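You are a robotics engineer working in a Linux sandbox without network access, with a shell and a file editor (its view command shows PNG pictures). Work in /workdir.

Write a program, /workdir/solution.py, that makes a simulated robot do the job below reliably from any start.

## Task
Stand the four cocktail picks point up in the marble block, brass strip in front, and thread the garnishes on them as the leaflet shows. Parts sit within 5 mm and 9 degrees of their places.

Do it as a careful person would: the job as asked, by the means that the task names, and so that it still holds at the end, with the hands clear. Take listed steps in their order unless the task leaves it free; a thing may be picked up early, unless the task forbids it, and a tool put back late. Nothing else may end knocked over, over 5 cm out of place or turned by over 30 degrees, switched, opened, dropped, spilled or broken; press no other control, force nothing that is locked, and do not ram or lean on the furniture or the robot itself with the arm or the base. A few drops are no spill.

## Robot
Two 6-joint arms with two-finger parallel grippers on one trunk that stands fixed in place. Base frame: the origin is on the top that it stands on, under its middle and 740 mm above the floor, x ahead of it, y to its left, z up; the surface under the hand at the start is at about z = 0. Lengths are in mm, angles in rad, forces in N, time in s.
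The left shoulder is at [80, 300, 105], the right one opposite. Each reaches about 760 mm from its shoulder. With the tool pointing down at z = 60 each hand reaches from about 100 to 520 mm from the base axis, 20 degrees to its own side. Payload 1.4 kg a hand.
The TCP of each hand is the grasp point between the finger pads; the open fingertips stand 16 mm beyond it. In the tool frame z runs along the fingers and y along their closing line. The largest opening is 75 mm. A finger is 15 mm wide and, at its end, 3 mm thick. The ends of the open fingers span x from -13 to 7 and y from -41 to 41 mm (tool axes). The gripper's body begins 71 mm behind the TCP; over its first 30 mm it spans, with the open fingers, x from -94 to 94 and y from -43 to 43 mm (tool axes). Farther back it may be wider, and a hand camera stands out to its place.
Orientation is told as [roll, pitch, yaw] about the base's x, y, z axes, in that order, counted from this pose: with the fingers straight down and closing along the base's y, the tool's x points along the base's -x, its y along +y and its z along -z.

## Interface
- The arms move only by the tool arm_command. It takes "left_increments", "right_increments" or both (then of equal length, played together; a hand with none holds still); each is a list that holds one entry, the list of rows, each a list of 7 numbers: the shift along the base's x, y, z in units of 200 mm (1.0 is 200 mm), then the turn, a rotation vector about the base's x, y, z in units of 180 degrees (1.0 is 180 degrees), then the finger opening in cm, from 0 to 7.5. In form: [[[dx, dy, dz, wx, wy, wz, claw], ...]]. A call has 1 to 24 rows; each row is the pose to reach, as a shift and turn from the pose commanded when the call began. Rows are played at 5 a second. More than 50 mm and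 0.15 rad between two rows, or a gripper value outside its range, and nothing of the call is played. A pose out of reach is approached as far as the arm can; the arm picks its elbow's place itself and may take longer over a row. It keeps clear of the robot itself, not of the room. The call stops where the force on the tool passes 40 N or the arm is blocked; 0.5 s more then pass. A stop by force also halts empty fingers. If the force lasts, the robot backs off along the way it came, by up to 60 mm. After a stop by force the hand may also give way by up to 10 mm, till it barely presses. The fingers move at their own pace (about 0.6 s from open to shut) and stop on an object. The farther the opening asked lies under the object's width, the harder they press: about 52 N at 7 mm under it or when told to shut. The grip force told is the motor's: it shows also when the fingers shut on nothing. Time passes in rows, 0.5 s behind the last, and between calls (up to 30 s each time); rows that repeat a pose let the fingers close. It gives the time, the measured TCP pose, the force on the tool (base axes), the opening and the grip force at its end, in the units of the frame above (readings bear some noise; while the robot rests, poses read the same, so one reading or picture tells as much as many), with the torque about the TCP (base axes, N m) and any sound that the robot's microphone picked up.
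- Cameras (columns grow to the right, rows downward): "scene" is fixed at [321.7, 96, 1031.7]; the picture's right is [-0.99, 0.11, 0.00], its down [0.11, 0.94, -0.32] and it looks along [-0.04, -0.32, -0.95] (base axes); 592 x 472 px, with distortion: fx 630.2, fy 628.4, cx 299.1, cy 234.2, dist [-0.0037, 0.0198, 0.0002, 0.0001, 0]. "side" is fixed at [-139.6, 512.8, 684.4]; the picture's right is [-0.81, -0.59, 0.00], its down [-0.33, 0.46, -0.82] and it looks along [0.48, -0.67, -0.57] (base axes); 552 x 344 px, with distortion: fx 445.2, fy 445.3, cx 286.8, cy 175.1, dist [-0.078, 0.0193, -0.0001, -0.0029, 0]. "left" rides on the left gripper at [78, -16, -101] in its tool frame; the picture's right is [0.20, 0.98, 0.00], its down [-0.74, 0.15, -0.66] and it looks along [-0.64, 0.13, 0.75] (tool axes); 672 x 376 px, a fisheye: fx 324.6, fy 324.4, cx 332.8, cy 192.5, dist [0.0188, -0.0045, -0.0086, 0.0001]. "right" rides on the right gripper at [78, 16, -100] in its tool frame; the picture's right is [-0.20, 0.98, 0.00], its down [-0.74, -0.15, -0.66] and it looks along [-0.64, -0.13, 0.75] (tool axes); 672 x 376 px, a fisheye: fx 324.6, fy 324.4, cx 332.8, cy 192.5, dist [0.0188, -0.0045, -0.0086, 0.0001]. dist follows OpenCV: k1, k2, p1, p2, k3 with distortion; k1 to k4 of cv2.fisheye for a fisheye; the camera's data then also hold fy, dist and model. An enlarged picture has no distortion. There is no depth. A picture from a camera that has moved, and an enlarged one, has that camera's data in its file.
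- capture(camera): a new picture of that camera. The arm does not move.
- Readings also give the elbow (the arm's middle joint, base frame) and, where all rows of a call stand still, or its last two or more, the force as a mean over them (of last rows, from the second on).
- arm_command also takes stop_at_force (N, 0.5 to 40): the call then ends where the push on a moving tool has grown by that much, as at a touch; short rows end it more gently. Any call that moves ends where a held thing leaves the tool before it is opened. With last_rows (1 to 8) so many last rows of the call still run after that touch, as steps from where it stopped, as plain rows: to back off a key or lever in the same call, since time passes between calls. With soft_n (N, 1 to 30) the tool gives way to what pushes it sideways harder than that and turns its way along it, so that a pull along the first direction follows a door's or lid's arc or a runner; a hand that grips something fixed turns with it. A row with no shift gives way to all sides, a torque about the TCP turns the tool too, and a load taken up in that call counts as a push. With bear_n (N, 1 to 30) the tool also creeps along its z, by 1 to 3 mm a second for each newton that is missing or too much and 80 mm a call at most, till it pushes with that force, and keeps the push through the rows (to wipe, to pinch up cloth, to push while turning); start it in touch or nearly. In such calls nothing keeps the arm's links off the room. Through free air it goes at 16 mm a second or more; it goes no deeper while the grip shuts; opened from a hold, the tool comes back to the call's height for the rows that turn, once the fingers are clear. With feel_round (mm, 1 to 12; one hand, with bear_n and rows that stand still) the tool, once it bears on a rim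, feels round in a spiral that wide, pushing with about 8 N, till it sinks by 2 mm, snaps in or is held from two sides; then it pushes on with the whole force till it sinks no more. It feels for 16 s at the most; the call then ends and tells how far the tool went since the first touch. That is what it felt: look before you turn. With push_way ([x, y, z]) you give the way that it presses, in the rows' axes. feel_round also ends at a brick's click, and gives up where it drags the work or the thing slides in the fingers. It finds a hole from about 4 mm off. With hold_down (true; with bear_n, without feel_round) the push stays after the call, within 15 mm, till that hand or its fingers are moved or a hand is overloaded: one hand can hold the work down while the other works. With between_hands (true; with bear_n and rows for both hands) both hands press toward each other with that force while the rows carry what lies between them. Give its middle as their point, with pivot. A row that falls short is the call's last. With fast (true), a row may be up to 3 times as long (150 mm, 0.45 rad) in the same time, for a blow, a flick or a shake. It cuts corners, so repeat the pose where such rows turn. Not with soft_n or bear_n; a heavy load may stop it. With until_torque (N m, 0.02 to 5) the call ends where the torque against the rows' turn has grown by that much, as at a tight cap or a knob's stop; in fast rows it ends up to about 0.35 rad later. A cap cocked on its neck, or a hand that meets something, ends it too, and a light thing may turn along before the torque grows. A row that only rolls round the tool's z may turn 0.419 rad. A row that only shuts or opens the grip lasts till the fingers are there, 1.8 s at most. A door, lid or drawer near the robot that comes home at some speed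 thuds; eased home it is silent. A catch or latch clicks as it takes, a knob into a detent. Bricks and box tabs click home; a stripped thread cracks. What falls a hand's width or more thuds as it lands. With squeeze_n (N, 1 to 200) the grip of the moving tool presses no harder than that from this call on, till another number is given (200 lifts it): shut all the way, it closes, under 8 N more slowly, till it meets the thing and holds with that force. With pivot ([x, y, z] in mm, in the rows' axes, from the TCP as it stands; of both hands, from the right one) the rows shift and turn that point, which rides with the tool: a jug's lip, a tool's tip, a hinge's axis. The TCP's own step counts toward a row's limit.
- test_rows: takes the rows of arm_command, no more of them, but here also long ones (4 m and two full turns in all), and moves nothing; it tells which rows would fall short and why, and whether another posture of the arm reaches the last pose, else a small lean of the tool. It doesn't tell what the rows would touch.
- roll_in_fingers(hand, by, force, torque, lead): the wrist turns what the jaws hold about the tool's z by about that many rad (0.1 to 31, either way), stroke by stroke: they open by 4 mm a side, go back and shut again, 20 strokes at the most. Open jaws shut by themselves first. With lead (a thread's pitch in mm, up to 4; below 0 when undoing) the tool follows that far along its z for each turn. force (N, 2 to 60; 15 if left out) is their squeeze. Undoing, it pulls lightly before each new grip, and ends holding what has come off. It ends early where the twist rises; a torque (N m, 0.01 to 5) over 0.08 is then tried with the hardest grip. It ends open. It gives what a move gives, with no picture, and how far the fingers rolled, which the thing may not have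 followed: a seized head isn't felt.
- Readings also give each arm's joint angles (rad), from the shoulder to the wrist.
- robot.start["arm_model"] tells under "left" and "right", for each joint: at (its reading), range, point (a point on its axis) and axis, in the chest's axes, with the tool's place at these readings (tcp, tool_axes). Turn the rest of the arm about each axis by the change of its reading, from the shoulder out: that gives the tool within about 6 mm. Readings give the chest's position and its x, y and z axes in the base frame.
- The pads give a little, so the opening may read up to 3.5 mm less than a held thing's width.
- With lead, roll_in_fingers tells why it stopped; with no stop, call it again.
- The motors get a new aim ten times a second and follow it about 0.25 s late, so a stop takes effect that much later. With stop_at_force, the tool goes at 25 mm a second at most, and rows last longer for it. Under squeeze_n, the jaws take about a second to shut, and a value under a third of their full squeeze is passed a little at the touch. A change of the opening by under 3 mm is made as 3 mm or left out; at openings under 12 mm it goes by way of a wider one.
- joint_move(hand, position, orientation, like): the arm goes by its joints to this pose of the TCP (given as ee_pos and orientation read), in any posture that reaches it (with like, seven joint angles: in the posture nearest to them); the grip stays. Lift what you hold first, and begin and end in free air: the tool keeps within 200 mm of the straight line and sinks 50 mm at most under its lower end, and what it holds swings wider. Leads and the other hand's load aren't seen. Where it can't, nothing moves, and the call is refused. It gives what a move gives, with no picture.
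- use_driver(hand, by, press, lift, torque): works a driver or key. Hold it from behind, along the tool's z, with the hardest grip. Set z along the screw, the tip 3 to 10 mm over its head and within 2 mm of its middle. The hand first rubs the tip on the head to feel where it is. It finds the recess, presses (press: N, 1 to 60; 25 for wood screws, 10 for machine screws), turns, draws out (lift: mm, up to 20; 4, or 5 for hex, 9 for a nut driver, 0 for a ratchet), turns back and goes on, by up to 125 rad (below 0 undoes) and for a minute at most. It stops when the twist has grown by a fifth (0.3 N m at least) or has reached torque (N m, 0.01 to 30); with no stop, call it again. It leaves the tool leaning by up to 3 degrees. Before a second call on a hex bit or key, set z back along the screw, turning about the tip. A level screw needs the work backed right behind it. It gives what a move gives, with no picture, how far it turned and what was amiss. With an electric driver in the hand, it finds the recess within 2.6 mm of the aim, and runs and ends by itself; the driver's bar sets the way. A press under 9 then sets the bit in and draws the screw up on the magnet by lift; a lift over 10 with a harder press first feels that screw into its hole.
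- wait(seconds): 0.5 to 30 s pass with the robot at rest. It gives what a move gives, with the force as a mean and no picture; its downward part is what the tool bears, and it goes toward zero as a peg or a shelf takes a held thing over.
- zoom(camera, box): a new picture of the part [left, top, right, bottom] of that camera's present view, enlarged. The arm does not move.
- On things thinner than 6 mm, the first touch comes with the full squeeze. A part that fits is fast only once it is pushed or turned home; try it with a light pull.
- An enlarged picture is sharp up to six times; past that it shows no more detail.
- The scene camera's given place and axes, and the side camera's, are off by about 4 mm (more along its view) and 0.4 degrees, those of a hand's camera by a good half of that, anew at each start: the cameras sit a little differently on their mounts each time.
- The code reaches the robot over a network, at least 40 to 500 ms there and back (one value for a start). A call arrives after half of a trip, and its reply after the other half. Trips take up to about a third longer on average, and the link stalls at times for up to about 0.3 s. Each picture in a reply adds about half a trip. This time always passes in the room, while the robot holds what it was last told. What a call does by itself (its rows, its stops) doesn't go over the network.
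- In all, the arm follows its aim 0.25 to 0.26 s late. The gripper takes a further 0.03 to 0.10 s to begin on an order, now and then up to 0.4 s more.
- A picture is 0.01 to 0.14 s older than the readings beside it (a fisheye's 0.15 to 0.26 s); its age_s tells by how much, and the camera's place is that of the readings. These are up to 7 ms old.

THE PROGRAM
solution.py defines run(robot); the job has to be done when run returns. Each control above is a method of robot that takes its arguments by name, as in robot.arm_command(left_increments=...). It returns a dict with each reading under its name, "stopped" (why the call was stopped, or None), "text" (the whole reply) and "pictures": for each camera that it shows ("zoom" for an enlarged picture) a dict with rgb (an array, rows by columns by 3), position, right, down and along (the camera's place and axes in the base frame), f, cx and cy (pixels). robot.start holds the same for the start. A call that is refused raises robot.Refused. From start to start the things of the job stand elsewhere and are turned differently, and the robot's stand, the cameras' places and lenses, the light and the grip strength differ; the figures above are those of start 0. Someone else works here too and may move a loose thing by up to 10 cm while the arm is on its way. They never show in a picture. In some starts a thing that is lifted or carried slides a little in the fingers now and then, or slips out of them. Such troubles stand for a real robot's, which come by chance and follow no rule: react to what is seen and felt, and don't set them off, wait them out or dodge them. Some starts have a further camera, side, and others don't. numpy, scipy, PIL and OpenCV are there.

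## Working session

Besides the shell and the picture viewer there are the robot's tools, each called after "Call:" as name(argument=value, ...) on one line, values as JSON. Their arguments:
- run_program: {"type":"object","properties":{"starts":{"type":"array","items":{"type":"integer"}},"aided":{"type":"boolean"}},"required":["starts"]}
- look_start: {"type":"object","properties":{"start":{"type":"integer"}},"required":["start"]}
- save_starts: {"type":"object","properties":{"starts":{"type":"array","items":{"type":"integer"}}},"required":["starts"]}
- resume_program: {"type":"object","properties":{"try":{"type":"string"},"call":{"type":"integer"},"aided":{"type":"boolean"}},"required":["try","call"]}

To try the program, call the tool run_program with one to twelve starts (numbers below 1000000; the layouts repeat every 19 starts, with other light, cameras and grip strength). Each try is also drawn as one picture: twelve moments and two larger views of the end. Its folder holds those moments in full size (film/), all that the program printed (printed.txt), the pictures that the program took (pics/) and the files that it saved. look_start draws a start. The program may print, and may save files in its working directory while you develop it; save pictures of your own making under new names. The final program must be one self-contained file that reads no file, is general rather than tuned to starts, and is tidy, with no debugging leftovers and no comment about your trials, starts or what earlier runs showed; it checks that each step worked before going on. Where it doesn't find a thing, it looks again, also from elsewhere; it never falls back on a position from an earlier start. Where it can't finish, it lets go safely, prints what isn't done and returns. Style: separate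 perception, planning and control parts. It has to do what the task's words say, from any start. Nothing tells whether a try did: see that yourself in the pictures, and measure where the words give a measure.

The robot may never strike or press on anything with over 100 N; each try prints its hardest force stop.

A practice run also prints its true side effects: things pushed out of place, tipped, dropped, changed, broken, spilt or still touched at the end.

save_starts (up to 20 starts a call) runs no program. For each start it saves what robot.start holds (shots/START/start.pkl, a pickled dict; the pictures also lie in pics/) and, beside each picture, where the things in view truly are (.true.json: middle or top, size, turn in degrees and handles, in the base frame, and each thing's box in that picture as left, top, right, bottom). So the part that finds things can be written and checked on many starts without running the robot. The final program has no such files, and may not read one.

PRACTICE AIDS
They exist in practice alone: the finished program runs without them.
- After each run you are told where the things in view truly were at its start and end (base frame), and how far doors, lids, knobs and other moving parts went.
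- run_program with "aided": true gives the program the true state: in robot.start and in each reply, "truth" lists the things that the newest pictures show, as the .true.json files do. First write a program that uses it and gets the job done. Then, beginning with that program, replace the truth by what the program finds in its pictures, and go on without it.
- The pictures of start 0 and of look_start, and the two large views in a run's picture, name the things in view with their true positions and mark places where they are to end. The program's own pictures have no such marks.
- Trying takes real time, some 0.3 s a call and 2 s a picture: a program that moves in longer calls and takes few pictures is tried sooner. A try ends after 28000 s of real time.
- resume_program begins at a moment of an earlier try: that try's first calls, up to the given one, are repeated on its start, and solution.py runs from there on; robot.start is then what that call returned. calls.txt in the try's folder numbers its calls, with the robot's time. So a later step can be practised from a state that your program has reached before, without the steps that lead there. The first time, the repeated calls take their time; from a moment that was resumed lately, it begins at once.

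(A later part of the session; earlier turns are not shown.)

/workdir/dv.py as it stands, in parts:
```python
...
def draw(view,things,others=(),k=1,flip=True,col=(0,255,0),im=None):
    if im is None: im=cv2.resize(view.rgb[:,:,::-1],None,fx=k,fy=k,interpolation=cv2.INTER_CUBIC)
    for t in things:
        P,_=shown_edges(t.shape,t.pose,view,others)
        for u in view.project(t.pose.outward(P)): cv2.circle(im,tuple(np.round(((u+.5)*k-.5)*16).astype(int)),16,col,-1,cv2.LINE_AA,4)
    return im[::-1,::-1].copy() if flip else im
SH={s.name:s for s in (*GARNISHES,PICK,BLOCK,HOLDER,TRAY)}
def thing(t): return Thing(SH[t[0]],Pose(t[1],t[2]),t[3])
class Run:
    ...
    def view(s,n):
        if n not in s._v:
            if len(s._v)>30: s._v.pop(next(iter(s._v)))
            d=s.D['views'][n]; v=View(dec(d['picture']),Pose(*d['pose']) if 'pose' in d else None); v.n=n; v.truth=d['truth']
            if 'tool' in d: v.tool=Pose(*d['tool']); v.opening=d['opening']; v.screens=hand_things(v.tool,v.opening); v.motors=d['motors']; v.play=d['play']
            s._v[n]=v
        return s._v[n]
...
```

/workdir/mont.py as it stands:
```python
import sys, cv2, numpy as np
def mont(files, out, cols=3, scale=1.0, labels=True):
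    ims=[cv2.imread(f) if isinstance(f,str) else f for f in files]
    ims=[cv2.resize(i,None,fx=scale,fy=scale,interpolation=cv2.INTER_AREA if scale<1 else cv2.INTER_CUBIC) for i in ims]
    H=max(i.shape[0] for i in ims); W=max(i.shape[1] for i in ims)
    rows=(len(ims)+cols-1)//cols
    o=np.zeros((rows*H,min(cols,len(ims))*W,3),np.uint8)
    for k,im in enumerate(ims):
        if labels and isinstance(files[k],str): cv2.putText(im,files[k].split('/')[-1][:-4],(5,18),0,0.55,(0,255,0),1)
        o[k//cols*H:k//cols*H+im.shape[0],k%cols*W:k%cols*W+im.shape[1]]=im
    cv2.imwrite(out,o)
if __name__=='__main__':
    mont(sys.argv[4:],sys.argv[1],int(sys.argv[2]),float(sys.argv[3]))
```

Call:
run_program(starts=[1003,1006,1014,1016,1101,1102,1103,1104,1105,1106], aided=true)

```text
start 1003: the program ran to its end; ended at 824 s after 518 calls; force stops 0; side effects: none; picture: runs/025_start1003/film.png
truly, at the start (base frame, mm): marble pick block middle [468.0, -241.0, 17.0], turned -90.0 degrees; steel cocktail pick middle [339.0, -509.0, 64.0], turned -76.0 degrees; red cherry middle [269.0, -296.0, 14.0], turned -93.0 degrees; orange wheel middle [323.0, -347.0, 8.0], turned -93.0 degrees; red cherry middle [275.0, -186.0, 14.0], turned -93.0 degrees; steel cocktail pick middle [383.0, -498.0, 64.0], turned -76.0 degrees; candied ginger middle [258.0, -353.0, 11.0], turned -93.0 degrees; lime wheel middle [214.0, -238.0, 8.0], turned -93.0 degrees; red cherry middle [208.0, -350.0, 14.0], turned -93.0 degrees; steel cocktail pick middle [426.0, -487.0, 64.0], turned -76.0 degrees; green olive middle [221.0, -126.0, 16.0], turned -93.0 degrees; pearl onion middle [277.0, -242.0, 13.0], turned -93.0 degrees; green olive middle [333.0, -275.0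, 16.0], turned -93.0 degrees; steel cocktail pick middle [470.0, -475.0, 64.0], turned -76.0 degrees; pineapple cube middle [271.0, -129.0, 13.0], turned -93.0 degrees; orange wheel middle [335.0, -142.0, 8.0], turned -93.0 degrees
truly, at the end (base frame, mm): marble pick block middle [468.0, -241.0, 17.0], turned -90.0 degrees; steel cocktail pick middle [476.0, -333.0, 68.0], turned -53.0 degrees; red cherry middle [475.0, -210.0, 84.0], turned -78.0 degrees; orange wheel middle [475.0, -335.0, 75.0], turned -55.0 degrees; red cherry middle [474.0, -149.0, 90.0], turned -123.0 degrees; steel cocktail pick middle [475.0, -272.0, 68.0], turned -22.0 degrees; candied ginger middle [475.0, -211.0, 60.0], turned 0.0 degrees; lime wheel middle [474.0, -210.0, 70.0], turned -33.0 degrees; red cherry middle [476.0, -334.0, 89.0], turned -49.0 degrees; steel cocktail pick middle [475.0, -209.0, 68.0], turned -82.0 degrees; green olive middle [475.0, -273.0, 106.0], turned -145.0 degrees; pearl onion middle [476.0, -273.0, 86.0], turned -98.0 degrees; green olive middle [476.0, -272.0, 65.0], turned -109.0 degrees; steel cocktail pick middle [474.0, -148.0, 68.0], turned -75.0 degrees; pineapple cube middle [476.0, -334.0, 62.0], turned -89.0 degrees; orange wheel middle [474.0, -148.0, 76.0], turned -115.0 degrees
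Setback: the pearl onion is not seen where it should be
calls 518 real 1069 cpu 111 []

start 1006: the program ran to its end; ended at 697 s after 497 calls; force stops 0; side effects: none; picture: runs/025_start1006/film.png
truly, at the start (base frame, mm): marble pick block middle [450.0, -135.0, 17.0], turned -98.0 degrees; steel cocktail pick middle [167.0, -330.0, 64.0], turned -91.0 degrees; red cherry middle [250.0, -180.0, 14.0], turned -94.0 degrees; orange wheel middle [303.0, -231.0, 8.0], turned -94.0 degrees; red cherry middle [257.0, -70.0, 14.0], turned -94.0 degrees; steel cocktail pick middle [212.0, -330.0, 64.0], turned -91.0 degrees; candied ginger middle [238.0, -236.0, 11.0], turned -94.0 degrees; lime wheel middle [195.0, -121.0, 8.0], turned -94.0 degrees; red cherry middle [188.0, -233.0, 14.0], turned -94.0 degrees; steel cocktail pick middle [257.0, -331.0, 64.0], turned -91.0 degrees; green olive middle [203.0, -9.0, 16.0], turned -94.0 degrees; pearl onion middle [258.0, -125.0, 13.0], turned -94.0 degrees; green olive middle [313.0, -159.0, 16.0], turned -94.0 degrees; steel cocktail pick middle [302.0, -331.0, 64.0], turned -91.0 degrees; pineapple cube middle [252.0, -13.0, 13.0], turned -94.0 degrees; orange wheel middle [317.0, -26.0, 8.0], turned -94.0 degrees
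truly, at the end (base frame, mm): marble pick block middle [450.0, -135.0, 17.0], turned -98.0 degrees; steel cocktail pick middle [445.0, -229.0, 68.0], turned -17.0 degrees; red cherry middle [462.0, -105.0, 84.0], turned -163.0 degrees; orange wheel middle [444.0, -228.0, 75.0], turned -135.0 degrees; red cherry middle [471.0, -45.0, 90.0], turned -141.0 degrees; steel cocktail pick middle [453.0, -167.0, 68.0], turned -63.0 degrees; candied ginger middle [461.0, -106.0, 60.0], turned -98.0 degrees; lime wheel middle [461.0, -105.0, 70.0], turned -28.0 degrees; red cherry middle [444.0, -229.0, 89.0], turned 166.0 degrees; steel cocktail pick middle [462.0, -106.0, 68.0], turned -85.0 degrees; green olive middle [452.0, -167.0, 65.0], turned -173.0 degrees; pearl onion middle [453.0, -168.0, 86.0], turned -156.0 degrees; green olive middle [454.0, -168.0, 106.0], turned -134.0 degrees; steel cocktail pick middle [470.0, -45.0, 68.0], turned -69.0 degrees; pineapple cube middle [443.0, -229.0, 62.0], turned 172.0 degrees; orange wheel middle [470.0, -44.0, 76.0], turned -126.0 degrees
calls 497 real 943 cpu 85 []

start 1014: the program ran to its end; ended at 270 s after 141 calls; force stops 0; side effects: gp pick0 is still touched; picture: runs/025_start1014/film.png
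truly, at the start (base frame, mm): marble pick block middle [390.0, -59.0, 17.0], turned -93.0 degrees; steel cocktail pick middle [172.0, -319.0, 64.0], turned -91.0 degrees; red cherry middle [199.0, -115.0, 14.0], turned -91.0 degrees; orange wheel middle [254.0, -164.0, 8.0], turned -91.0 degrees; red cherry middle [201.0, -5.0, 14.0], turned -91.0 degrees; steel cocktail pick middle [217.0, -320.0, 64.0], turned -91.0 degrees; candied ginger middle [189.0, -172.0, 11.0], turned -91.0 degrees; lime wheel middle [142.0, -58.0, 8.0], turned -91.0 degrees; red cherry middle [139.0, -170.0, 14.0], turned -91.0 degrees; steel cocktail pick middle [262.0, -320.0, 64.0], turned -91.0 degrees; green olive middle [145.0, 54.0, 16.0], turned -91.0 degrees; pearl onion middle [205.0, -60.0, 13.0], turned -91.0 degrees; green olive middle [261.0, -91.0, 16.0], turned -91.0 degrees; steel cocktail pick middle [307.0, -321.0, 64.0], turned -91.0 degrees; pineapple cube middle [195.0, 52.0, 13.0], turned -91.0 degrees; orange wheel middle [259.0, 42.0, 8.0], turned -91.0 degrees
truly, at the end (base frame, mm): marble pick block middle [390.0, -59.0, 17.0], turned -93.0 degrees; steel cocktail pick middle [290.0, -195.0, 253.0], turned -30.0 degrees; red cherry middle [199.0, -115.0, 14.0], turned -91.0 degrees; orange wheel middle [254.0, -164.0, 8.0], turned -91.0 degrees; red cherry middle [201.0, -5.0, 14.0], turned -91.0 degrees; steel cocktail pick middle [396.0, -91.0, 68.0], turned -55.0 degrees; candied ginger middle [189.0, -172.0, 11.0], turned -91.0 degrees; lime wheel middle [142.0, -58.0, 8.0], turned -91.0 degrees; red cherry middle [139.0, -170.0, 14.0], turned -91.0 degrees; steel cocktail pick middle [400.0, -29.0, 68.0], turned -79.0 degrees; green olive middle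 [145.0, 54.0, 16.0], turned -91.0 degrees; pearl onion middle [205.0, -60.0, 13.0], turned -91.0 degrees; green olive middle [261.0, -91.0, 16.0], turned -91.0 degrees; steel cocktail pick middle [403.0, 32.0, 68.0], turned -79.0 degrees; pineapple cube middle [195.0, 52.0, 13.0], turned -91.0 degrees; orange wheel middle [259.0, 42.0, 8.0], turned -91.0 degrees
Setback: the way is out of reach
Setback: the way is out of reach
Setback: the way is out of reach
Setback: the way is out of reach
Setback: the way is out of reach
Setback: the way is out of reach
While withdrawing: the way is out of reach
While withdrawing: the way is out of reach
Not done: the pick at seat 4
Not done: the cherry at seat 1
Not done: the candied ginger at seat 2
Not done: the olive at seat 3
Not done: the pineapple cube at seat 4
Not done: the orange wheel at seat 1
Not done: the lime wheel at seat 2
Not done: the pearl onion at seat 3
Not done: the orange wheel at seat 4
Not done: the cherry at seat 1
Not done: the cherry at seat 2
Not done: the olive at seat 3
Not done: the cherry at seat 4
calls 141 real 418 cpu 52 []

start 1016: the program ran to its end; ended at 746 s after 497 calls; force stops 0; side effects: none; picture: runs/025_start1016/film.png
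truly, at the start (base frame, mm): marble pick block middle [410.0, -54.0, 17.0], turned -97.0 degrees; steel cocktail pick middle [279.0, -353.0, 64.0], turned -70.0 degrees; red cherry middle [221.0, -135.0, 14.0], turned -79.0 degrees; orange wheel middle [286.0, -171.0, 8.0], turned -79.0 degrees; red cherry middle [200.0, -27.0, 14.0], turned -79.0 degrees; steel cocktail pick middle [322.0, -338.0, 64.0], turned -70.0 degrees; candied ginger middle [224.0, -192.0, 11.0], turned -79.0 degrees; lime wheel middle [153.0, -92.0, 8.0], turned -79.0 degrees; red cherry middle [175.0, -202.0, 14.0], turned -79.0 degrees; steel cocktail pick middle [364.0, -322.0, 64.0], turned -70.0 degrees; green olive middle [132.0, 18.0, 16.0], turned -79.0 degrees; pearl onion middle [215.0, -80.0, 13.0], turned -79.0 degrees; green olive middle [277.0, -98.0, 16.0], turned -79.0 degrees; steel cocktail pick middle [408.0, -301.0, 64.0], turned -59.0 degrees; pineapple cube middle [181.0, 28.0, 13.0], turned -79.0 degrees; orange wheel middle [246.0, 31.0, 8.0], turned -79.0 degrees
truly, at the end (base frame, mm): marble pick block middle [410.0, -54.0, 17.0], turned -97.0 degrees; steel cocktail pick middle [407.0, -147.0, 68.0], turned -61.0 degrees; red cherry middle [422.0, -25.0, 84.0], turned -137.0 degrees; orange wheel middle [407.0, -147.0, 75.0], turned -111.0 degrees; red cherry middle [428.0, 37.0, 90.0], turned -130.0 degrees; steel cocktail pick middle [414.0, -85.0, 68.0], turned -84.0 degrees; candied ginger middle [420.0, -24.0, 60.0], turned 175.0 degrees; lime wheel middle [421.0, -25.0, 70.0], turned -56.0 degrees; red cherry middle [407.0, -148.0, 89.0], turned 177.0 degrees; steel cocktail pick middle [421.0, -24.0, 68.0], turned -76.0 degrees; green olive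 middle [414.0, -86.0, 65.0], turned -161.0 degrees; pearl onion middle [414.0, -86.0, 86.0], turned -145.0 degrees; green olive middle [414.0, -85.0, 106.0], turned -131.0 degrees; steel cocktail pick middle [428.0, 38.0, 68.0], turned -50.0 degrees; pineapple cube middle [408.0, -149.0, 62.0], turned 174.0 degrees; orange wheel middle [428.0, 37.0, 76.0], turned -134.0 degrees
calls 497 real 990 cpu 86 []

start 1101: the program ran to its end; ended at 747 s after 500 calls; force stops 0; side effects: none; picture: runs/025_start1101/film.png
truly, at the start (base frame, mm): marble pick block middle [450.0, -135.0, 17.0], turned -98.0 degrees; steel cocktail pick middle [167.0, -330.0, 64.0], turned -91.0 degrees; red cherry middle [250.0, -180.0, 14.0], turned -94.0 degrees; orange wheel middle [303.0, -231.0, 8.0], turned -94.0 degrees; red cherry middle [257.0, -70.0, 14.0], turned -94.0 degrees; steel cocktail pick middle [212.0, -330.0, 64.0], turned -91.0 degrees; candied ginger middle [238.0, -236.0, 11.0], turned -94.0 degrees; lime wheel middle [195.0, -121.0, 8.0], turned -94.0 degrees; red cherry middle [188.0, -233.0, 14.0], turned -94.0 degrees; steel cocktail pick middle [257.0, -331.0, 64.0], turned -91.0 degrees; green olive middle [203.0, -9.0, 16.0], turned -94.0 degrees; pearl onion middle [258.0, -125.0, 13.0], turned -94.0 degrees; green olive middle [313.0, -159.0, 16.0], turned -94.0 degrees; steel cocktail pick middle [302.0, -331.0, 64.0], turned -91.0 degrees; pineapple cube middle [252.0, -13.0, 13.0], turned -94.0 degrees; orange wheel middle [317.0, -26.0, 8.0], turned -94.0 degrees
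truly, at the end (base frame, mm): marble pick block middle [450.0, -135.0, 17.0], turned -98.0 degrees; steel cocktail pick middle [445.0, -228.0, 68.0], turned -17.0 degrees; red cherry middle [461.0, -105.0, 84.0], turned -164.0 degrees; orange wheel middle [444.0, -229.0, 75.0], turned -118.0 degrees; red cherry middle [471.0, -45.0, 90.0], turned -141.0 degrees; steel cocktail pick middle [453.0, -167.0, 68.0], turned -62.0 degrees; candied ginger middle [461.0, -106.0, 60.0], turned 174.0 degrees; lime wheel middle [461.0, -107.0, 70.0], turned -35.0 degrees; red cherry middle [443.0, -228.0, 89.0], turned 166.0 degrees; steel cocktail pick middle [462.0, -106.0, 68.0], turned -85.0 degrees; green olive middle [452.0, -167.0, 65.0], turned -178.0 degrees; pearl onion middle [452.0, -168.0, 86.0], turned -155.0 degrees; green olive middle [452.0, -167.0, 106.0], turned -112.0 degrees; steel cocktail pick middle [470.0, -45.0, 68.0], turned -77.0 degrees; pineapple cube middle [445.0, -228.0, 62.0], turned 172.0 degrees; orange wheel middle [470.0, -45.0, 76.0], turned -133.0 degrees
calls 500 real 984 cpu 83 []

start 1102: the program ran to its end; ended at 927 s after 555 calls; force stops 0; side effects: none; picture: runs/025_start1102/film.png
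truly, at the start (base frame, mm): marble pick block middle [470.0, -148.0, 17.0], turned -91.0 degrees; steel cocktail pick middle [200.0, -327.0, 64.0], turned -113.0 degrees; red cherry middle [286.0, -181.0, 14.0], turned -88.0 degrees; orange wheel middle [344.0, -227.0, 8.0], turned -88.0 degrees; red cherry middle [282.0, -71.0, 14.0], turned -88.0 degrees; steel cocktail pick middle [241.0, -345.0, 64.0], turned -113.0 degrees; candied ginger middle [279.0, -238.0, 11.0], turned -88.0 degrees; lime wheel middle [226.0, -128.0, 8.0], turned -88.0 degrees; red cherry middle [229.0, -240.0, 14.0], turned -88.0 degrees; steel cocktail pick middle [283.0, -363.0, 64.0], turned -113.0 degrees; green olive middle [222.0, -16.0, 16.0], turned -88.0 degrees; pearl onion middle [289.0, -126.0, 13.0], turned -88.0 degrees; green olive middle [347.0, -154.0, 16.0], turned -88.0 degrees; steel cocktail pick middle [324.0, -380.0, 64.0], turned -113.0 degrees; pineapple cube middle [272.0, -14.0, 13.0], turned -88.0 degrees; orange wheel middle [337.0, -21.0, 8.0], turned -88.0 degrees
truly, at the end (base frame, mm): marble pick block middle [470.0, -148.0, 17.0], turned -91.0 degrees; steel cocktail pick middle [476.0, -241.0, 68.0], turned -69.0 degrees; red cherry middle [477.0, -118.0, 84.0], turned -153.0 degrees; orange wheel middle [476.0, -243.0, 75.0], turned -112.0 degrees; red cherry middle [478.0, -56.0, 90.0], turned -126.0 degrees; steel cocktail pick middle [478.0, -180.0, 68.0], turned -69.0 degrees; candied ginger middle [477.0, -116.0, 60.0], turned -92.0 degrees; lime wheel middle [478.0, -119.0, 70.0], turned -84.0 degrees; red cherry middle [475.0, -242.0, 89.0], turned -89.0 degrees; steel cocktail pick middle [478.0, -118.0, 68.0], turned -100.0 degrees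; green olive middle [477.0, -181.0, 65.0], turned -164.0 degrees; pearl onion middle [477.0, -181.0, 86.0], turned -135.0 degrees; green olive middle [478.0, -180.0, 106.0], turned -120.0 degrees; steel cocktail pick middle [479.0, -56.0, 68.0], turned -92.0 degrees; pineapple cube middle [476.0, -243.0, 62.0], turned 178.0 degrees; orange wheel middle [478.0, -57.0, 76.0], turned -120.0 degrees
Setback: the cherry is not seen where it should be
calls 555 real 1161 cpu 113 []

start 1103: the program ran to its end; ended at 757 s after 480 calls; force stops 0; side effects: none; picture: runs/025_start1103/film.png
truly, at the start (base frame, mm): marble pick block middle [403.0, -61.0, 17.0], turned -83.0 degrees; steel cocktail pick middle [243.0, -268.0, 64.0], turned -101.0 degrees; red cherry middle [213.0, -118.0, 14.0], turned -86.0 degrees; orange wheel middle [273.0, -162.0, 8.0], turned -86.0 degrees; red cherry middle [205.0, -9.0, 14.0], turned -86.0 degrees; steel cocktail pick middle [287.0, -276.0, 64.0], turned -101.0 degrees; candied ginger middle [209.0, -176.0, 11.0], turned -86.0 degrees; lime wheel middle [151.0, -68.0, 8.0], turned -86.0 degrees; red cherry middle [159.0, -179.0, 14.0], turned -86.0 degrees; steel cocktail pick middle [331.0, -285.0, 64.0], turned -101.0 degrees; green olive middle [143.0, 44.0, 16.0], turned -86.0 degrees; pearl onion middle [214.0, -63.0, 13.0], turned -86.0 degrees; green olive middle [273.0, -89.0, 16.0], turned -86.0 degrees; steel cocktail pick middle [375.0, -293.0, 64.0], turned -101.0 degrees; pineapple cube middle [193.0, 48.0, 13.0], turned -86.0 degrees; orange wheel middle [258.0, 43.0, 8.0], turned -86.0 degrees
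truly, at the end (base frame, mm): marble pick block middle [403.0, -61.0, 17.0], turned -83.0 degrees; steel cocktail pick middle [422.0, -152.0, 68.0], turned -93.0 degrees; red cherry middle [407.0, -30.0, 84.0], turned -132.0 degrees; orange wheel middle [421.0, -153.0, 75.0], turned -132.0 degrees; red cherry middle [400.0, 32.0, 90.0], turned -147.0 degrees; steel cocktail pick middle [415.0, -90.0, 68.0], turned -102.0 degrees; candied ginger middle [407.0, -29.0, 60.0], turned -172.0 degrees; lime wheel middle [408.0, -29.0, 70.0], turned -56.0 degrees; red cherry middle [422.0, -151.0, 89.0], turned 156.0 degrees; steel cocktail pick middle [408.0, -29.0, 68.0], turned -102.0 degrees; green olive middle [413.0, -90.0, 65.0], turned -169.0 degrees; pearl onion middle [415.0, -92.0, 86.0], turned -146.0 degrees; green olive middle [414.0, -91.0, 106.0], turned -132.0 degrees; steel cocktail pick middle [400.0, 33.0, 68.0], turned -88.0 degrees; pineapple cube middle [422.0, -152.0, 62.0], turned -173.0 degrees; orange wheel middle [399.0, 32.0, 76.0], turned -124.0 degrees
calls 480 real 1035 cpu 88 []

start 1104: the program ran to its end; ended at 715 s after 487 calls; force stops 0; side effects: none; picture: runs/025_start1104/film.png
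truly, at the start (base frame, mm): marble pick block middle [452.0, -173.0, 17.0], turned -85.0 degrees; steel cocktail pick middle [277.0, -367.0, 64.0], turned -91.0 degrees; red cherry middle [270.0, -174.0, 14.0], turned -86.0 degrees; orange wheel middle [330.0, -218.0, 8.0], turned -86.0 degrees; red cherry middle [261.0, -65.0, 14.0], turned -86.0 degrees; steel cocktail pick middle [322.0, -368.0, 64.0], turned -91.0 degrees; candied ginger middle [266.0, -232.0, 11.0], turned -86.0 degrees; lime wheel middle [207.0, -124.0, 8.0], turned -86.0 degrees; red cherry middle [216.0, -236.0, 14.0], turned -86.0 degrees; steel cocktail pick middle [367.0, -369.0, 64.0], turned -91.0 degrees; green olive middle [199.0, -12.0, 16.0], turned -86.0 degrees; pearl onion middle [270.0, -119.0, 13.0], turned -86.0 degrees; green olive middle [329.0, -144.0, 16.0], turned -86.0 degrees; steel cocktail pick middle [412.0, -370.0, 64.0], turned -91.0 degrees; pineapple cube middle [249.0, -8.0, 13.0], turned -86.0 degrees; orange wheel middle [314.0, -12.0, 8.0], turned -86.0 degrees
truly, at the end (base frame, mm): marble pick block middle [452.0, -173.0, 17.0], turned -85.0 degrees; steel cocktail pick middle [467.0, -265.0, 68.0], turned -86.0 degrees; red cherry middle [458.0, -142.0, 84.0], turned -112.0 degrees; orange wheel middle [467.0, -264.0, 75.0], turned -108.0 degrees; red cherry middle [453.0, -80.0, 90.0], turned -133.0 degrees; steel cocktail pick middle [462.0, -203.0, 68.0], turned -87.0 degrees; candied ginger middle [458.0, -142.0, 60.0], turned -85.0 degrees; lime wheel middle [457.0, -142.0, 70.0], turned -66.0 degrees; red cherry middle [468.0, -265.0, 89.0], turned -87.0 degrees; steel cocktail pick middle [457.0, -141.0, 68.0], turned -87.0 degrees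; green olive middle [462.0, -203.0, 65.0], turned -164.0 degrees; pearl onion middle [463.0, -204.0, 86.0], turned -132.0 degrees; green olive middle [463.0, -203.0, 106.0], turned -118.0 degrees; steel cocktail pick middle [452.0, -79.0, 68.0], turned -79.0 degrees; pineapple cube middle [467.0, -265.0, 62.0], turned -175.0 degrees; orange wheel middle [452.0, -80.0, 76.0], turned -118.0 degrees
calls 487 real 970 cpu 85 []

start 1105: the program ran to its end; ended at 970 s after 602 calls; force stops 0; side effects: none; picture: runs/025_start1105/film.png
truly, at the start (base frame, mm): marble pick block middle [452.0, -165.0, 17.0], turned -90.0 degrees; steel cocktail pick middle [217.0, -393.0, 64.0], turned -75.0 degrees; red cherry middle [264.0, -189.0, 14.0], turned -91.0 degrees; orange wheel middle [320.0, -238.0, 8.0], turned -91.0 degrees; red cherry middle [266.0, -79.0, 14.0], turned -91.0 degrees; steel cocktail pick middle [261.0, -381.0, 64.0], turned -75.0 degrees; candied ginger middle [255.0, -246.0, 11.0], turned -91.0 degrees; lime wheel middle [207.0, -133.0, 8.0], turned -91.0 degrees; red cherry middle [205.0, -245.0, 14.0], turned -91.0 degrees; steel cocktail pick middle [304.0, -370.0, 64.0], turned -75.0 degrees; green olive middle [209.0, -21.0, 16.0], turned -91.0 degrees; pearl onion middle [270.0, -134.0, 13.0], turned -91.0 degrees; green olive middle [326.0, -165.0, 16.0], turned -91.0 degrees; steel cocktail pick middle [347.0, -358.0, 64.0], turned -75.0 degrees; pineapple cube middle [259.0, -22.0, 13.0], turned -91.0 degrees; orange wheel middle [324.0, -32.0, 8.0], turned -91.0 degrees
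truly, at the end (base frame, mm): marble pick block middle [452.0, -165.0, 17.0], turned -90.0 degrees; steel cocktail pick middle [459.0, -258.0, 68.0], turned -32.0 degrees; red cherry middle [459.0, -136.0, 84.0], turned -121.0 degrees; orange wheel middle [458.0, -258.0, 75.0], turned -114.0 degrees; red cherry middle [459.0, -71.0, 90.0], turned -128.0 degrees; steel cocktail pick middle [459.0, -196.0, 68.0], turned -75.0 degrees; candied ginger middle [459.0, -134.0, 60.0], turned -90.0 degrees; lime wheel middle [459.0, -136.0, 70.0], turned -69.0 degrees; red cherry middle [458.0, -259.0, 89.0], turned -90.0 degrees; steel cocktail pick middle [459.0, -135.0, 68.0], turned -74.0 degrees; green olive middle [459.0, -197.0, 65.0], turned -159.0 degrees; pearl onion middle [459.0, -197.0, 86.0], turned -137.0 degrees; green olive middle [459.0, -197.0, 106.0], turned -128.0 degrees; steel cocktail pick middle [459.0, -73.0, 68.0], turned -67.0 degrees; pineapple cube middle [458.0, -259.0, 62.0], turned 180.0 degrees; orange wheel middle [459.0, -72.0, 76.0], turned -139.0 degrees
Setback: the way is out of reach
Setback: the orange wheel could not be set as it was held
Setback: the part is no longer in the fingers
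calls 602 real 1274 cpu 159 ['387 STOPPED stopped in row 7 (right hand): the held thing le']

start 1106: the program ran to its end; ended at 790 s after 487 calls; force stops 0; side effects: none; picture: runs/025_start1106/film.png
truly, at the start (base frame, mm): marble pick block middle [459.0, -173.0, 17.0], turned -94.0 degrees; steel cocktail pick middle [241.0, -356.0, 64.0], turned -81.0 degrees; red cherry middle [251.0, -186.0, 14.0], turned -80.0 degrees; orange wheel middle [316.0, -223.0, 8.0], turned -80.0 degrees; red cherry middle [232.0, -78.0, 14.0], turned -80.0 degrees; steel cocktail pick middle [285.0, -348.0, 64.0], turned -81.0 degrees; candied ginger middle [253.0, -244.0, 11.0], turned -80.0 degrees; lime wheel middle [184.0, -142.0, 8.0], turned -80.0 degrees; red cherry middle [204.0, -252.0, 14.0], turned -80.0 degrees; steel cocktail pick middle [330.0, -341.0, 64.0], turned -81.0 degrees; green olive middle [164.0, -32.0, 16.0], turned -80.0 degrees; pearl onion middle [246.0, -131.0, 13.0], turned -80.0 degrees; green olive middle [308.0, -150.0, 16.0], turned -80.0 degrees; steel cocktail pick middle [374.0, -334.0, 64.0], turned -81.0 degrees; pineapple cube middle [214.0, -23.0, 13.0], turned -80.0 degrees; orange wheel middle [279.0, -20.0, 8.0], turned -80.0 degrees
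truly, at the end (base frame, mm): marble pick block middle [459.0, -173.0, 17.0], turned -94.0 degrees; steel cocktail pick middle [172.0, -369.0, 9.0], turned 68.0 degrees; red cherry middle [251.0, -186.0, 14.0], turned -80.0 degrees; orange wheel middle [316.0, -223.0, 8.0], turned -80.0 degrees; red cherry middle [232.0, -78.0, 14.0], turned -80.0 degrees; steel cocktail pick middle [349.0, -336.0, 31.0], turned -80.0 degrees; candied ginger middle [253.0, -244.0, 11.0], turned -80.0 degrees; lime wheel middle [184.0, -142.0, 8.0], turned -80.0 degrees; red cherry middle [204.0, -252.0, 14.0], turned -80.0 degrees; steel cocktail pick middle [469.0, -143.0, 68.0], turned -78.0 degrees; green olive middle [164.0, -32.0, 16.0], turned -80.0 degrees; pearl onion middle [246.0, -131.0, 13.0], turned -80.0 degrees; green olive middle [308.0, -150.0, 16.0], turned -80.0 degrees; steel cocktail pick middle [474.0, -82.0, 68.0], turned -78.0 degrees; pineapple cube middle [214.0, -23.0, 13.0], turned -80.0 degrees; orange wheel middle [279.0, -20.0, 8.0], turned -80.0 degrees
Setback: the pick could not be set as it was held
Setback: the pick could not be set as it was held
Setback: no pick is seen that can be gripped
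Setback: no pick is seen that can be gripped
Setback: no pick is seen that can be gripped
Setback: no pick is seen that can be gripped
Not done: the pick at seat 3
Not done: the pick at seat 4
Not done: the cherry at seat 1
Not done: the candied ginger at seat 2
Not done: the olive at seat 3
Not done: the pineapple cube at seat 4
Not done: the orange wheel at seat 1
Not done: the lime wheel at seat 2
Not done: the pearl onion at seat 3
Not done: the orange wheel at seat 4
Not done: the cherry at seat 1
Not done: the cherry at seat 2
Not done: the olive at seat 3
Not done: the cherry at seat 4
calls 487 real 1017 cpu 179 ['204 STOPPED stopped in row 4 (right hand): the force on the ']
```

```bash
cd /workdir && cat > nt.sh <<'EOF'
#!/bin/bash
# nt.sh run from to : compact notes
awk -v a=$2 -v b=$3 '$1+0>=a && $1+0<=b' runs/$1/notes.txt | grep -v -e 'fit orient' -e 'fit find' -e 'fit check' | grep -Ev "${4:-@@@}" | sed 's/  */ /g; s/\[ /[/g; s/ \]/]/g; s/ True//; s/ None//; s/np.float64//' | cut -c1-130
EOF
chmod +x nt.sh; grep -E '==|SETBACK|STOPPED' runs/025_start1106/notes.txt | head -24 | cut -c1-110; grep -E -B6 -A1 'SETBACK' runs/025_start1105/notes.txt | grep -v 'fit orient' | sed 's/  */ /g' | cut -c1-140
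```

```text
38 == SURVEY [0, 0, 0, 0] ['pic', 'pic', 'pic', 'pic', 'ora', 'ora', 'lim', 'che', 'che', 'che', 'che', 'oli',
42 == TAKE pick [ 359.4 -339.2    2.8] tilt 25 heading 0
52 == PUT pick heading 3
78 == TAKE pick [ 314.6 -346.3    3.4] tilt 25 heading -7
87 == PUT pick heading -4
109 == TAKE pick [ 271.3 -353.8    3.8] tilt 26 heading 0
118 == PUT pick heading -4
140 == PUT pick heading -4
165 == PUT pick heading -4
186 == PUT pick heading -4
204 STOPPED stopped in row 4 (right hand): the force on the tool changed by as much as was asked; the commande
206 SETBACK the pick could not be set as it was held
244 == SURVEY [1, 1, 0, 0] ['pic', 'ora', 'ora', 'lim', 'che', 'che', 'che', 'che', 'oli', 'oli', 'pin', 'can'
247 == TAKE pick [ 226.5 -361.2    4.1] tilt 29 heading -37
255 == PUT pick heading -4
276 == PUT pick heading -4
290 == PUT pick heading -4
301 == PUT pick heading -4
322 SETBACK the pick could not be set as it was held
360 == SURVEY [1, 1, 0, 0] ['ora', 'ora', 'lim', 'che', 'che', 'che', 'che', 'oli', 'oli', 'pin', 'can', 'pea'
364 SETBACK no pick is seen that can be gripped
401 == SURVEY [1, 1, 0, 0] ['ora', 'ora', 'lim', 'che', 'che', 'che', 'che', 'oli', 'oli', 'pin', 'can', 'pea'
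405 SETBACK no pick is seen that can be gripped
442 == SURVEY [1, 1, 0, 0] ['ora', 'ora', 'lim', 'che', 'che', 'che', 'che', 'oli', 'oli', 'pin', 'can', 'pea'
274 fit observe orange wheel 0.29 [453.8 -69.4 113. ] d [0.3 0.3 1.4] lean [-14.3 0.1]
274 fit observe orange wheel 0.62 [461.8 -70.3 109.6] d [ 8.3 -0.8 -2. ] lean [-27.4 1.5]
274 fit observe orange wheel 0.74 [459.1 -72.2 110.7] d [-2.7 -1.8 1.1] lean [-26.4 0.4]
274 fit observe pick 0.66 [453.4 -73.6 4.7] d [-0.1 0.2 -0.5] lean [0.8 2.2]
274 fit observe pick 0.58 [455. -73.7 2.4] d [ 0.6 -2.2 -1.2] lean [1.2 1.7]
274 SEAT offset [ 1.6 0. -2.2] miss [ 3.3 0. -8.9] held [-2. 0.1 17.5] 0.3
274 SETBACK the way is out of reach
275 glide 1 True [460.8 -70.1 148.3] err [-0.4 0.6 -1.7] F [2.3, 2.4, 1.8] op 42.9
--
315 == PUT orange wheel heading None
315 == PUT orange wheel heading None
316 travel 1 None [317. -33.5 32.2] err [-0.7 -0.5 -2.3] F [-2.4, -2.3, 1.1] op 42.9
319 settle 3 True [317. -33.5 32.2] err [ 0.2 0.2 -0.2] F [3.9, 2.7, 0.5] op 42.9
320 glide 1 True [317. -33.5 4.2] err [-0.5 0.1 -0.8] F [-1.0, -0.7, 0.7] op 42.9
322 fingers (np.float64(61.0),) {} -> 61.2 0.1
322 SETBACK the orange wheel could not be set as it was held
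323 glide 1 True [313. -36.1 148.6] err [ 0.1 0. -0.8] F [0.9, 1.6, 1.0] op 61.2
--
380 fit observe pick 0.72 [453.8 -74.7 5.8] d [ 0.2 -0.5 0.1] lean [0.1 1.9]
380 SEAT offset [ 0.6 0.2 -0.4] miss [ 0.4 -3.2 7.6] held [ 3.1 0.5 12.7] -30.5
386 settle 6 True [453.9 -70.8 123.7] err [-0.4 -0.3 3.7] F [-1.9, -0.1, -0.2] op 46.0
387 STOPPED stopped in row 7 (right hand): the held thing left the tool; the commanded pose is now the measured one
387 TEXT stopped in row 7 (right hand): the held thing left the tool; the commanded pose is now the measured one
387 dip 1 None 113.71802357477424 err [ -0.9 -0.4 -10.8] F [-3.8, -2.6, -1.7] op 31.9
387 SETBACK the part is no longer in the fingers
388 glide 1 True [453.8 -71.8 148.9] err [-0.4 -0.7 0.8] F [-4.6, -3.2, -2.5] op 0.0
```

```bash
cd /workdir && ./nt.sh 025_start1106 52 140 'fit observe' | grep -E 'SEAT|dip|settle|==' ; echo; ./nt.sh 025_start1105 254 274 'fit obs' ; ./nt.sh 025_start1105 370 387 'fit obs'
```

```text
52 == PUT pick heading 3
56 SEAT offset [1.2 0.2 0.5] miss [-3. -1. 23.6] held [8.1 0.5 29.6] -26.1
59 settle 2 [461.6 -86.7 30.7] err [0.7 0.5 8.2] F [-0.1, -0.1, 0.4] op 2.2
61 SEAT offset [1.3 -0.3 -0.7] miss [0.8 1. 9.3] held [8.1 0.5 29.8] -25.9
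71 settle 10 False [461.8 -87.2 29.4] err [1.5 -0.6 7.2] F [0.7, -0.3, -0.3] op 2.2
72 dip 1 19.421267563210453 err [-0.1 -1.1 -8.7] F [-3.9, -2.6, -0.8] op 2.2
74 SEAT offset [1.1 -0.5 -1.] miss [0. -0.9 -8.4] held [8.2 0.6 29.8] -26.1
78 == TAKE pick [314.6 -346.3 3.4] tilt 25 heading -7
84 settle 1 [314.7 -345.2 74.7] err [-0.3 0. 0.3] F [0.0, -0.2, 1.1] op 22.2
87 == PUT pick heading -4
91 SEAT offset [1.4 0.1 -0.4] miss [-4.1 1.1 26.4] held [8.7 0.6 28.4] -26.3
93 settle 1 [457.1 -148.8 29.8] err [1.3 0.8 11.3] F [0.7, 0.2, -0.2] op 2.2
95 SEAT offset [1.3 0.6 -0.7] miss [1.5 0.3 11.5] held [8.6 0.5 28.6] -26.2
102 settle 7 [457.1 -148.3 29.5] err [1.3 0.8 11.4] F [1.0, -0.6, 0.8] op 2.2
103 dip 1 19.487486789667933 err [-1.5 -0.7 -9.7] F [-2.3, -1.0, -0.4] op 2.2
105 SEAT offset [1. 1.3 -1.] miss [-1.1 -1.3 -9.3] held [8.5 0.5 28.7] -26.4
109 == TAKE pick [271.3 -353.8 3.8] tilt 26 heading 0
115 settle 1 [270.1 -352.2 75.7] err [-0.1 0.2 -0.8] F [1.4, -0.8, 1.4] op 22.2
118 == PUT pick heading -4
122 SEAT offset [1.2 0.4 -1.2] miss [-4.6 -1.9 28.8] held [9.3 0.8 25.6] -26.7
125 settle 2 [452.3 -210.3 29.] err [1.3 0.2 11.9] F [-0.9, -0.2, 0.1] op 2.2
127 SEAT offset [0.9 0.5 -1.7] miss [1. 0.1 13.] held [9.4 0.9 25.] -26.8
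137 settle 10 False [451.9 -210.2 28.4] err [0.7 0.1 12.8] F [-2.2, -1.2, -2.1] op 2.2
138 dip 1 18.398238143333252 err [0.2 0. 2.2] F [-3.7, -0.4, 4.1] op 2.2
140 SEAT offset [0.6 -0.2 -2.5] miss [-0.6 0.9 3.4] held [9.6 0.9 24.4] -27.5
140 == PUT pick heading -4

254 glide 1 [451.2 -260.3 149.] err [0.2 0.1 -0.7] F [-3.3, 0.1, -2.7] op 34.6
255 travel 1 [315.6 -34.5 48.3] err [-1.1 -0.1 -0.9] F [0.4, 0.1, 0.8] op 61.6
256 fit remeasu orange wheel 0.89 [316.8 -33.2 1.7] d [0.2 0.3 0.1] lean [0.1 -0.1]
257 glide 1 [315.6 -34.1 8.3] err [-0.6 -0.2 -1.4] F [0.0, 0.4, 0.8] op 61.6
258 fit remeasu orange wheel 0.89 [317. -33.5 2.2] d [-0. -0.4 0.5] lean [0.3 -0.2]
259 settle 1 [315.8 -34.4 3.8] err [-0.2 0.4 0.6] F [0.0, 0.4, 1.2] op 61.6
261 fingers (0,) {} -> 48.6 0.5
262 glide 1 [316.8 -33.3 30.2] err [-0.6 -0.1 -2.6] F [0.4, 0.8, -1.0] op 48.6
262 == PUT orange wheel heading 0
263 glide 1 [316.4 -33.7 147.2] err [-0. 0.1 -3.] F [-1.3, -3.4, -2.6] op 48.6
264 travel 1 [455.7 -73.4 152.8] err [-0.4 -0.4 -0.7] F [-3.0, -1.6, -2.2] op 48.6
266 SEAT offset [-1. 0.3 0.1] miss [1.2 -0.4 29.1] held [2.2 0.5 14.6] -30.0
267 glide 1 [454.7 -72.9 134.9] err [0.6 -2.4 -4.1] F [6.0, 4.2, 2.9] op 48.6
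268 settle 1 [454.7 -72.9 122.9] err [-0.7 -0.8 7.1] F [-0.7, -0.6, -1.7] op 48.6
270 SEAT offset [-0.4 -0.4 0.7] miss [0.7 -3. 6.4] held [2.3 0.5 14.5] -30.1
271 settle 1 [453.2 -70.6 123.7] err [-0.2 0.4 6.3] F [-0.3, -0.2, -0.1] op 48.6
272 dip 1 113.65812760685863 err [0.3 1. -12.1] F [0.9, 0.4, 1.6] op 43.7
274 SEAT offset [1.6 0. -2.2] miss [3.3 0. -8.9] held [-2. 0.1 17.5] 0.3
274 SETBACK the way is out of reach
370 settle 2 [314.1 -36.6 2.8] err [-0.2 0.5 -0.1] F [0.3, 0.5, 1.1] op 60.8
372 fingers (0,) {} -> 46.0 0.6
373 glide 1 [314.8 -35.2 29.2] err [-1.7 0. -2.3] F [0.0, -0.3, -2.2] op 46.0
373 == PUT orange wheel heading 0
374 glide 1 [313.6 -36.4 147.2] err [-1.5 -0.5 -3.] F [-2.1, -2.4, -3.1] op 46.0
375 travel 1 [455.1 -73.5 153.6] err [-0.8 -0.9 -0.8] F [-4.1, -2.8, -2.3] op 46.0
377 SEAT offset [0.1 0.7 -0.8] miss [-2.2 -0.8 30.9] held [2.8 0.5 13.1] -30.4
378 glide 1 [455.4 -73.1 134.9] err [-0.5 -1. -3.9] F [3.3, 2.1, 1.6] op 46.0
378 settle 0 [455.4 -73.1 122.9] err [-0.5 -1. 8.1] F [3.3, 2.1, 1.6] op 46.0
380 SEAT offset [0.6 0.2 -0.4] miss [0.4 -3.2 7.6] held [3.1 0.5 12.7] -30.5
386 settle 6 [453.9 -70.8 123.7] err [-0.4 -0.3 3.7] F [-1.9, -0.1, -0.2] op 46.0
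387 STOPPED stopped in row 7 (right hand): the held thing left the tool; the commanded pose is now the measured one
387 TEXT stopped in row 7 (right hand): the held thing left the tool; the commanded pose is now the measured one
387 dip 1 113.71802357477424 err [-0.9 -0.4 -10.8] F [-3.8, -2.6, -1.7] op 31.9
387 SETBACK the part is no longer in the fingers
```

```bash
cd /workdir && cat > fits.py <<'EOF'
from dv import *
# usage: fits.py cols scale run:view,view ...
ims=[]
for a in sys.argv[3:]:
  name,ns=a.split(':'); r=Run(name)
  for n in map(int,ns.split(',')):
    n=min(r.D['views'],key=lambda k:abs(k-n)); v=r.view(n); im=None; best={}
    for k,o in r.fits:
        if k['views']==[n] and o['support']>best.get(o['after'][0],[-1])[0]+.05: best[o['after'][0]]=(o['support'],k,o)
    for su,k,o in best.values(): im=draw(v,[thing(k['before'] if k['by']=='orient' else o['after'])],[thing(x) for x in k['others'] if x[0] in SH],flip=False,im=im)
    if im is None: im=draw(v,[],flip=False)
    if 'tool' in r.D['views'][n]: im=im[::-1,::-1].copy()
    cv2.putText(im,f'{name[4:]} {n} '+' '.join(f'{b[0]:.2f}' for b in best.values()),(5,25),0,0.8,(0,255,0),2); ims.append(im)
mont(ims,'v/a.png',int(sys.argv[1]),float(sys.argv[2]))
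EOF
python3 fits.py 2 0.85 025_start1106:126,127,139,140; awk '$1==127||$1==140' runs/025_start1106/notes.txt | sed 's/  */ /g' | grep fit
```

```text
127 fit orient marble block 0.52 [ 445.8 -178.8 -4. ] d [ 0.4 0.3 -0.1] lean [-0.1 -0.1]
127 fit observe pick 0.73 [ 454.9 -210.4 40.4] d [ 1.4 -0.1 -0.5] lean [-0.8 0.2]
127 fit observe pick 0.55 [ 451.9 -211.8 41.7] d [-2.8 -1.6 1.4] lean [0.1 0.2]
127 fit observe marble block 0.83 [ 446.3 -178.6 -5.6] d [-1. -1.1 -0.7] lean [ 0. -0.]
140 fit orient marble block 0.54 [ 445.7 -178.9 -4. ] d [ 0.2 0.3 -0.1] lean [-0.1 -0.1]
140 fit observe pick 0.73 [ 454.4 -210.5 29.6] d [ 2.2 -0.2 -1. ] lean [0.1 0.7]
140 fit observe pick 0.65 [ 450.8 -211.4 31.9] d [-3.4 -1.2 2.3] lean [2. 0.5]
140 fit observe marble block 0.78 [ 446. -179.3 -6.4] d [-0.4 -1.6 -1.1] lean [ 0. -0.]
```

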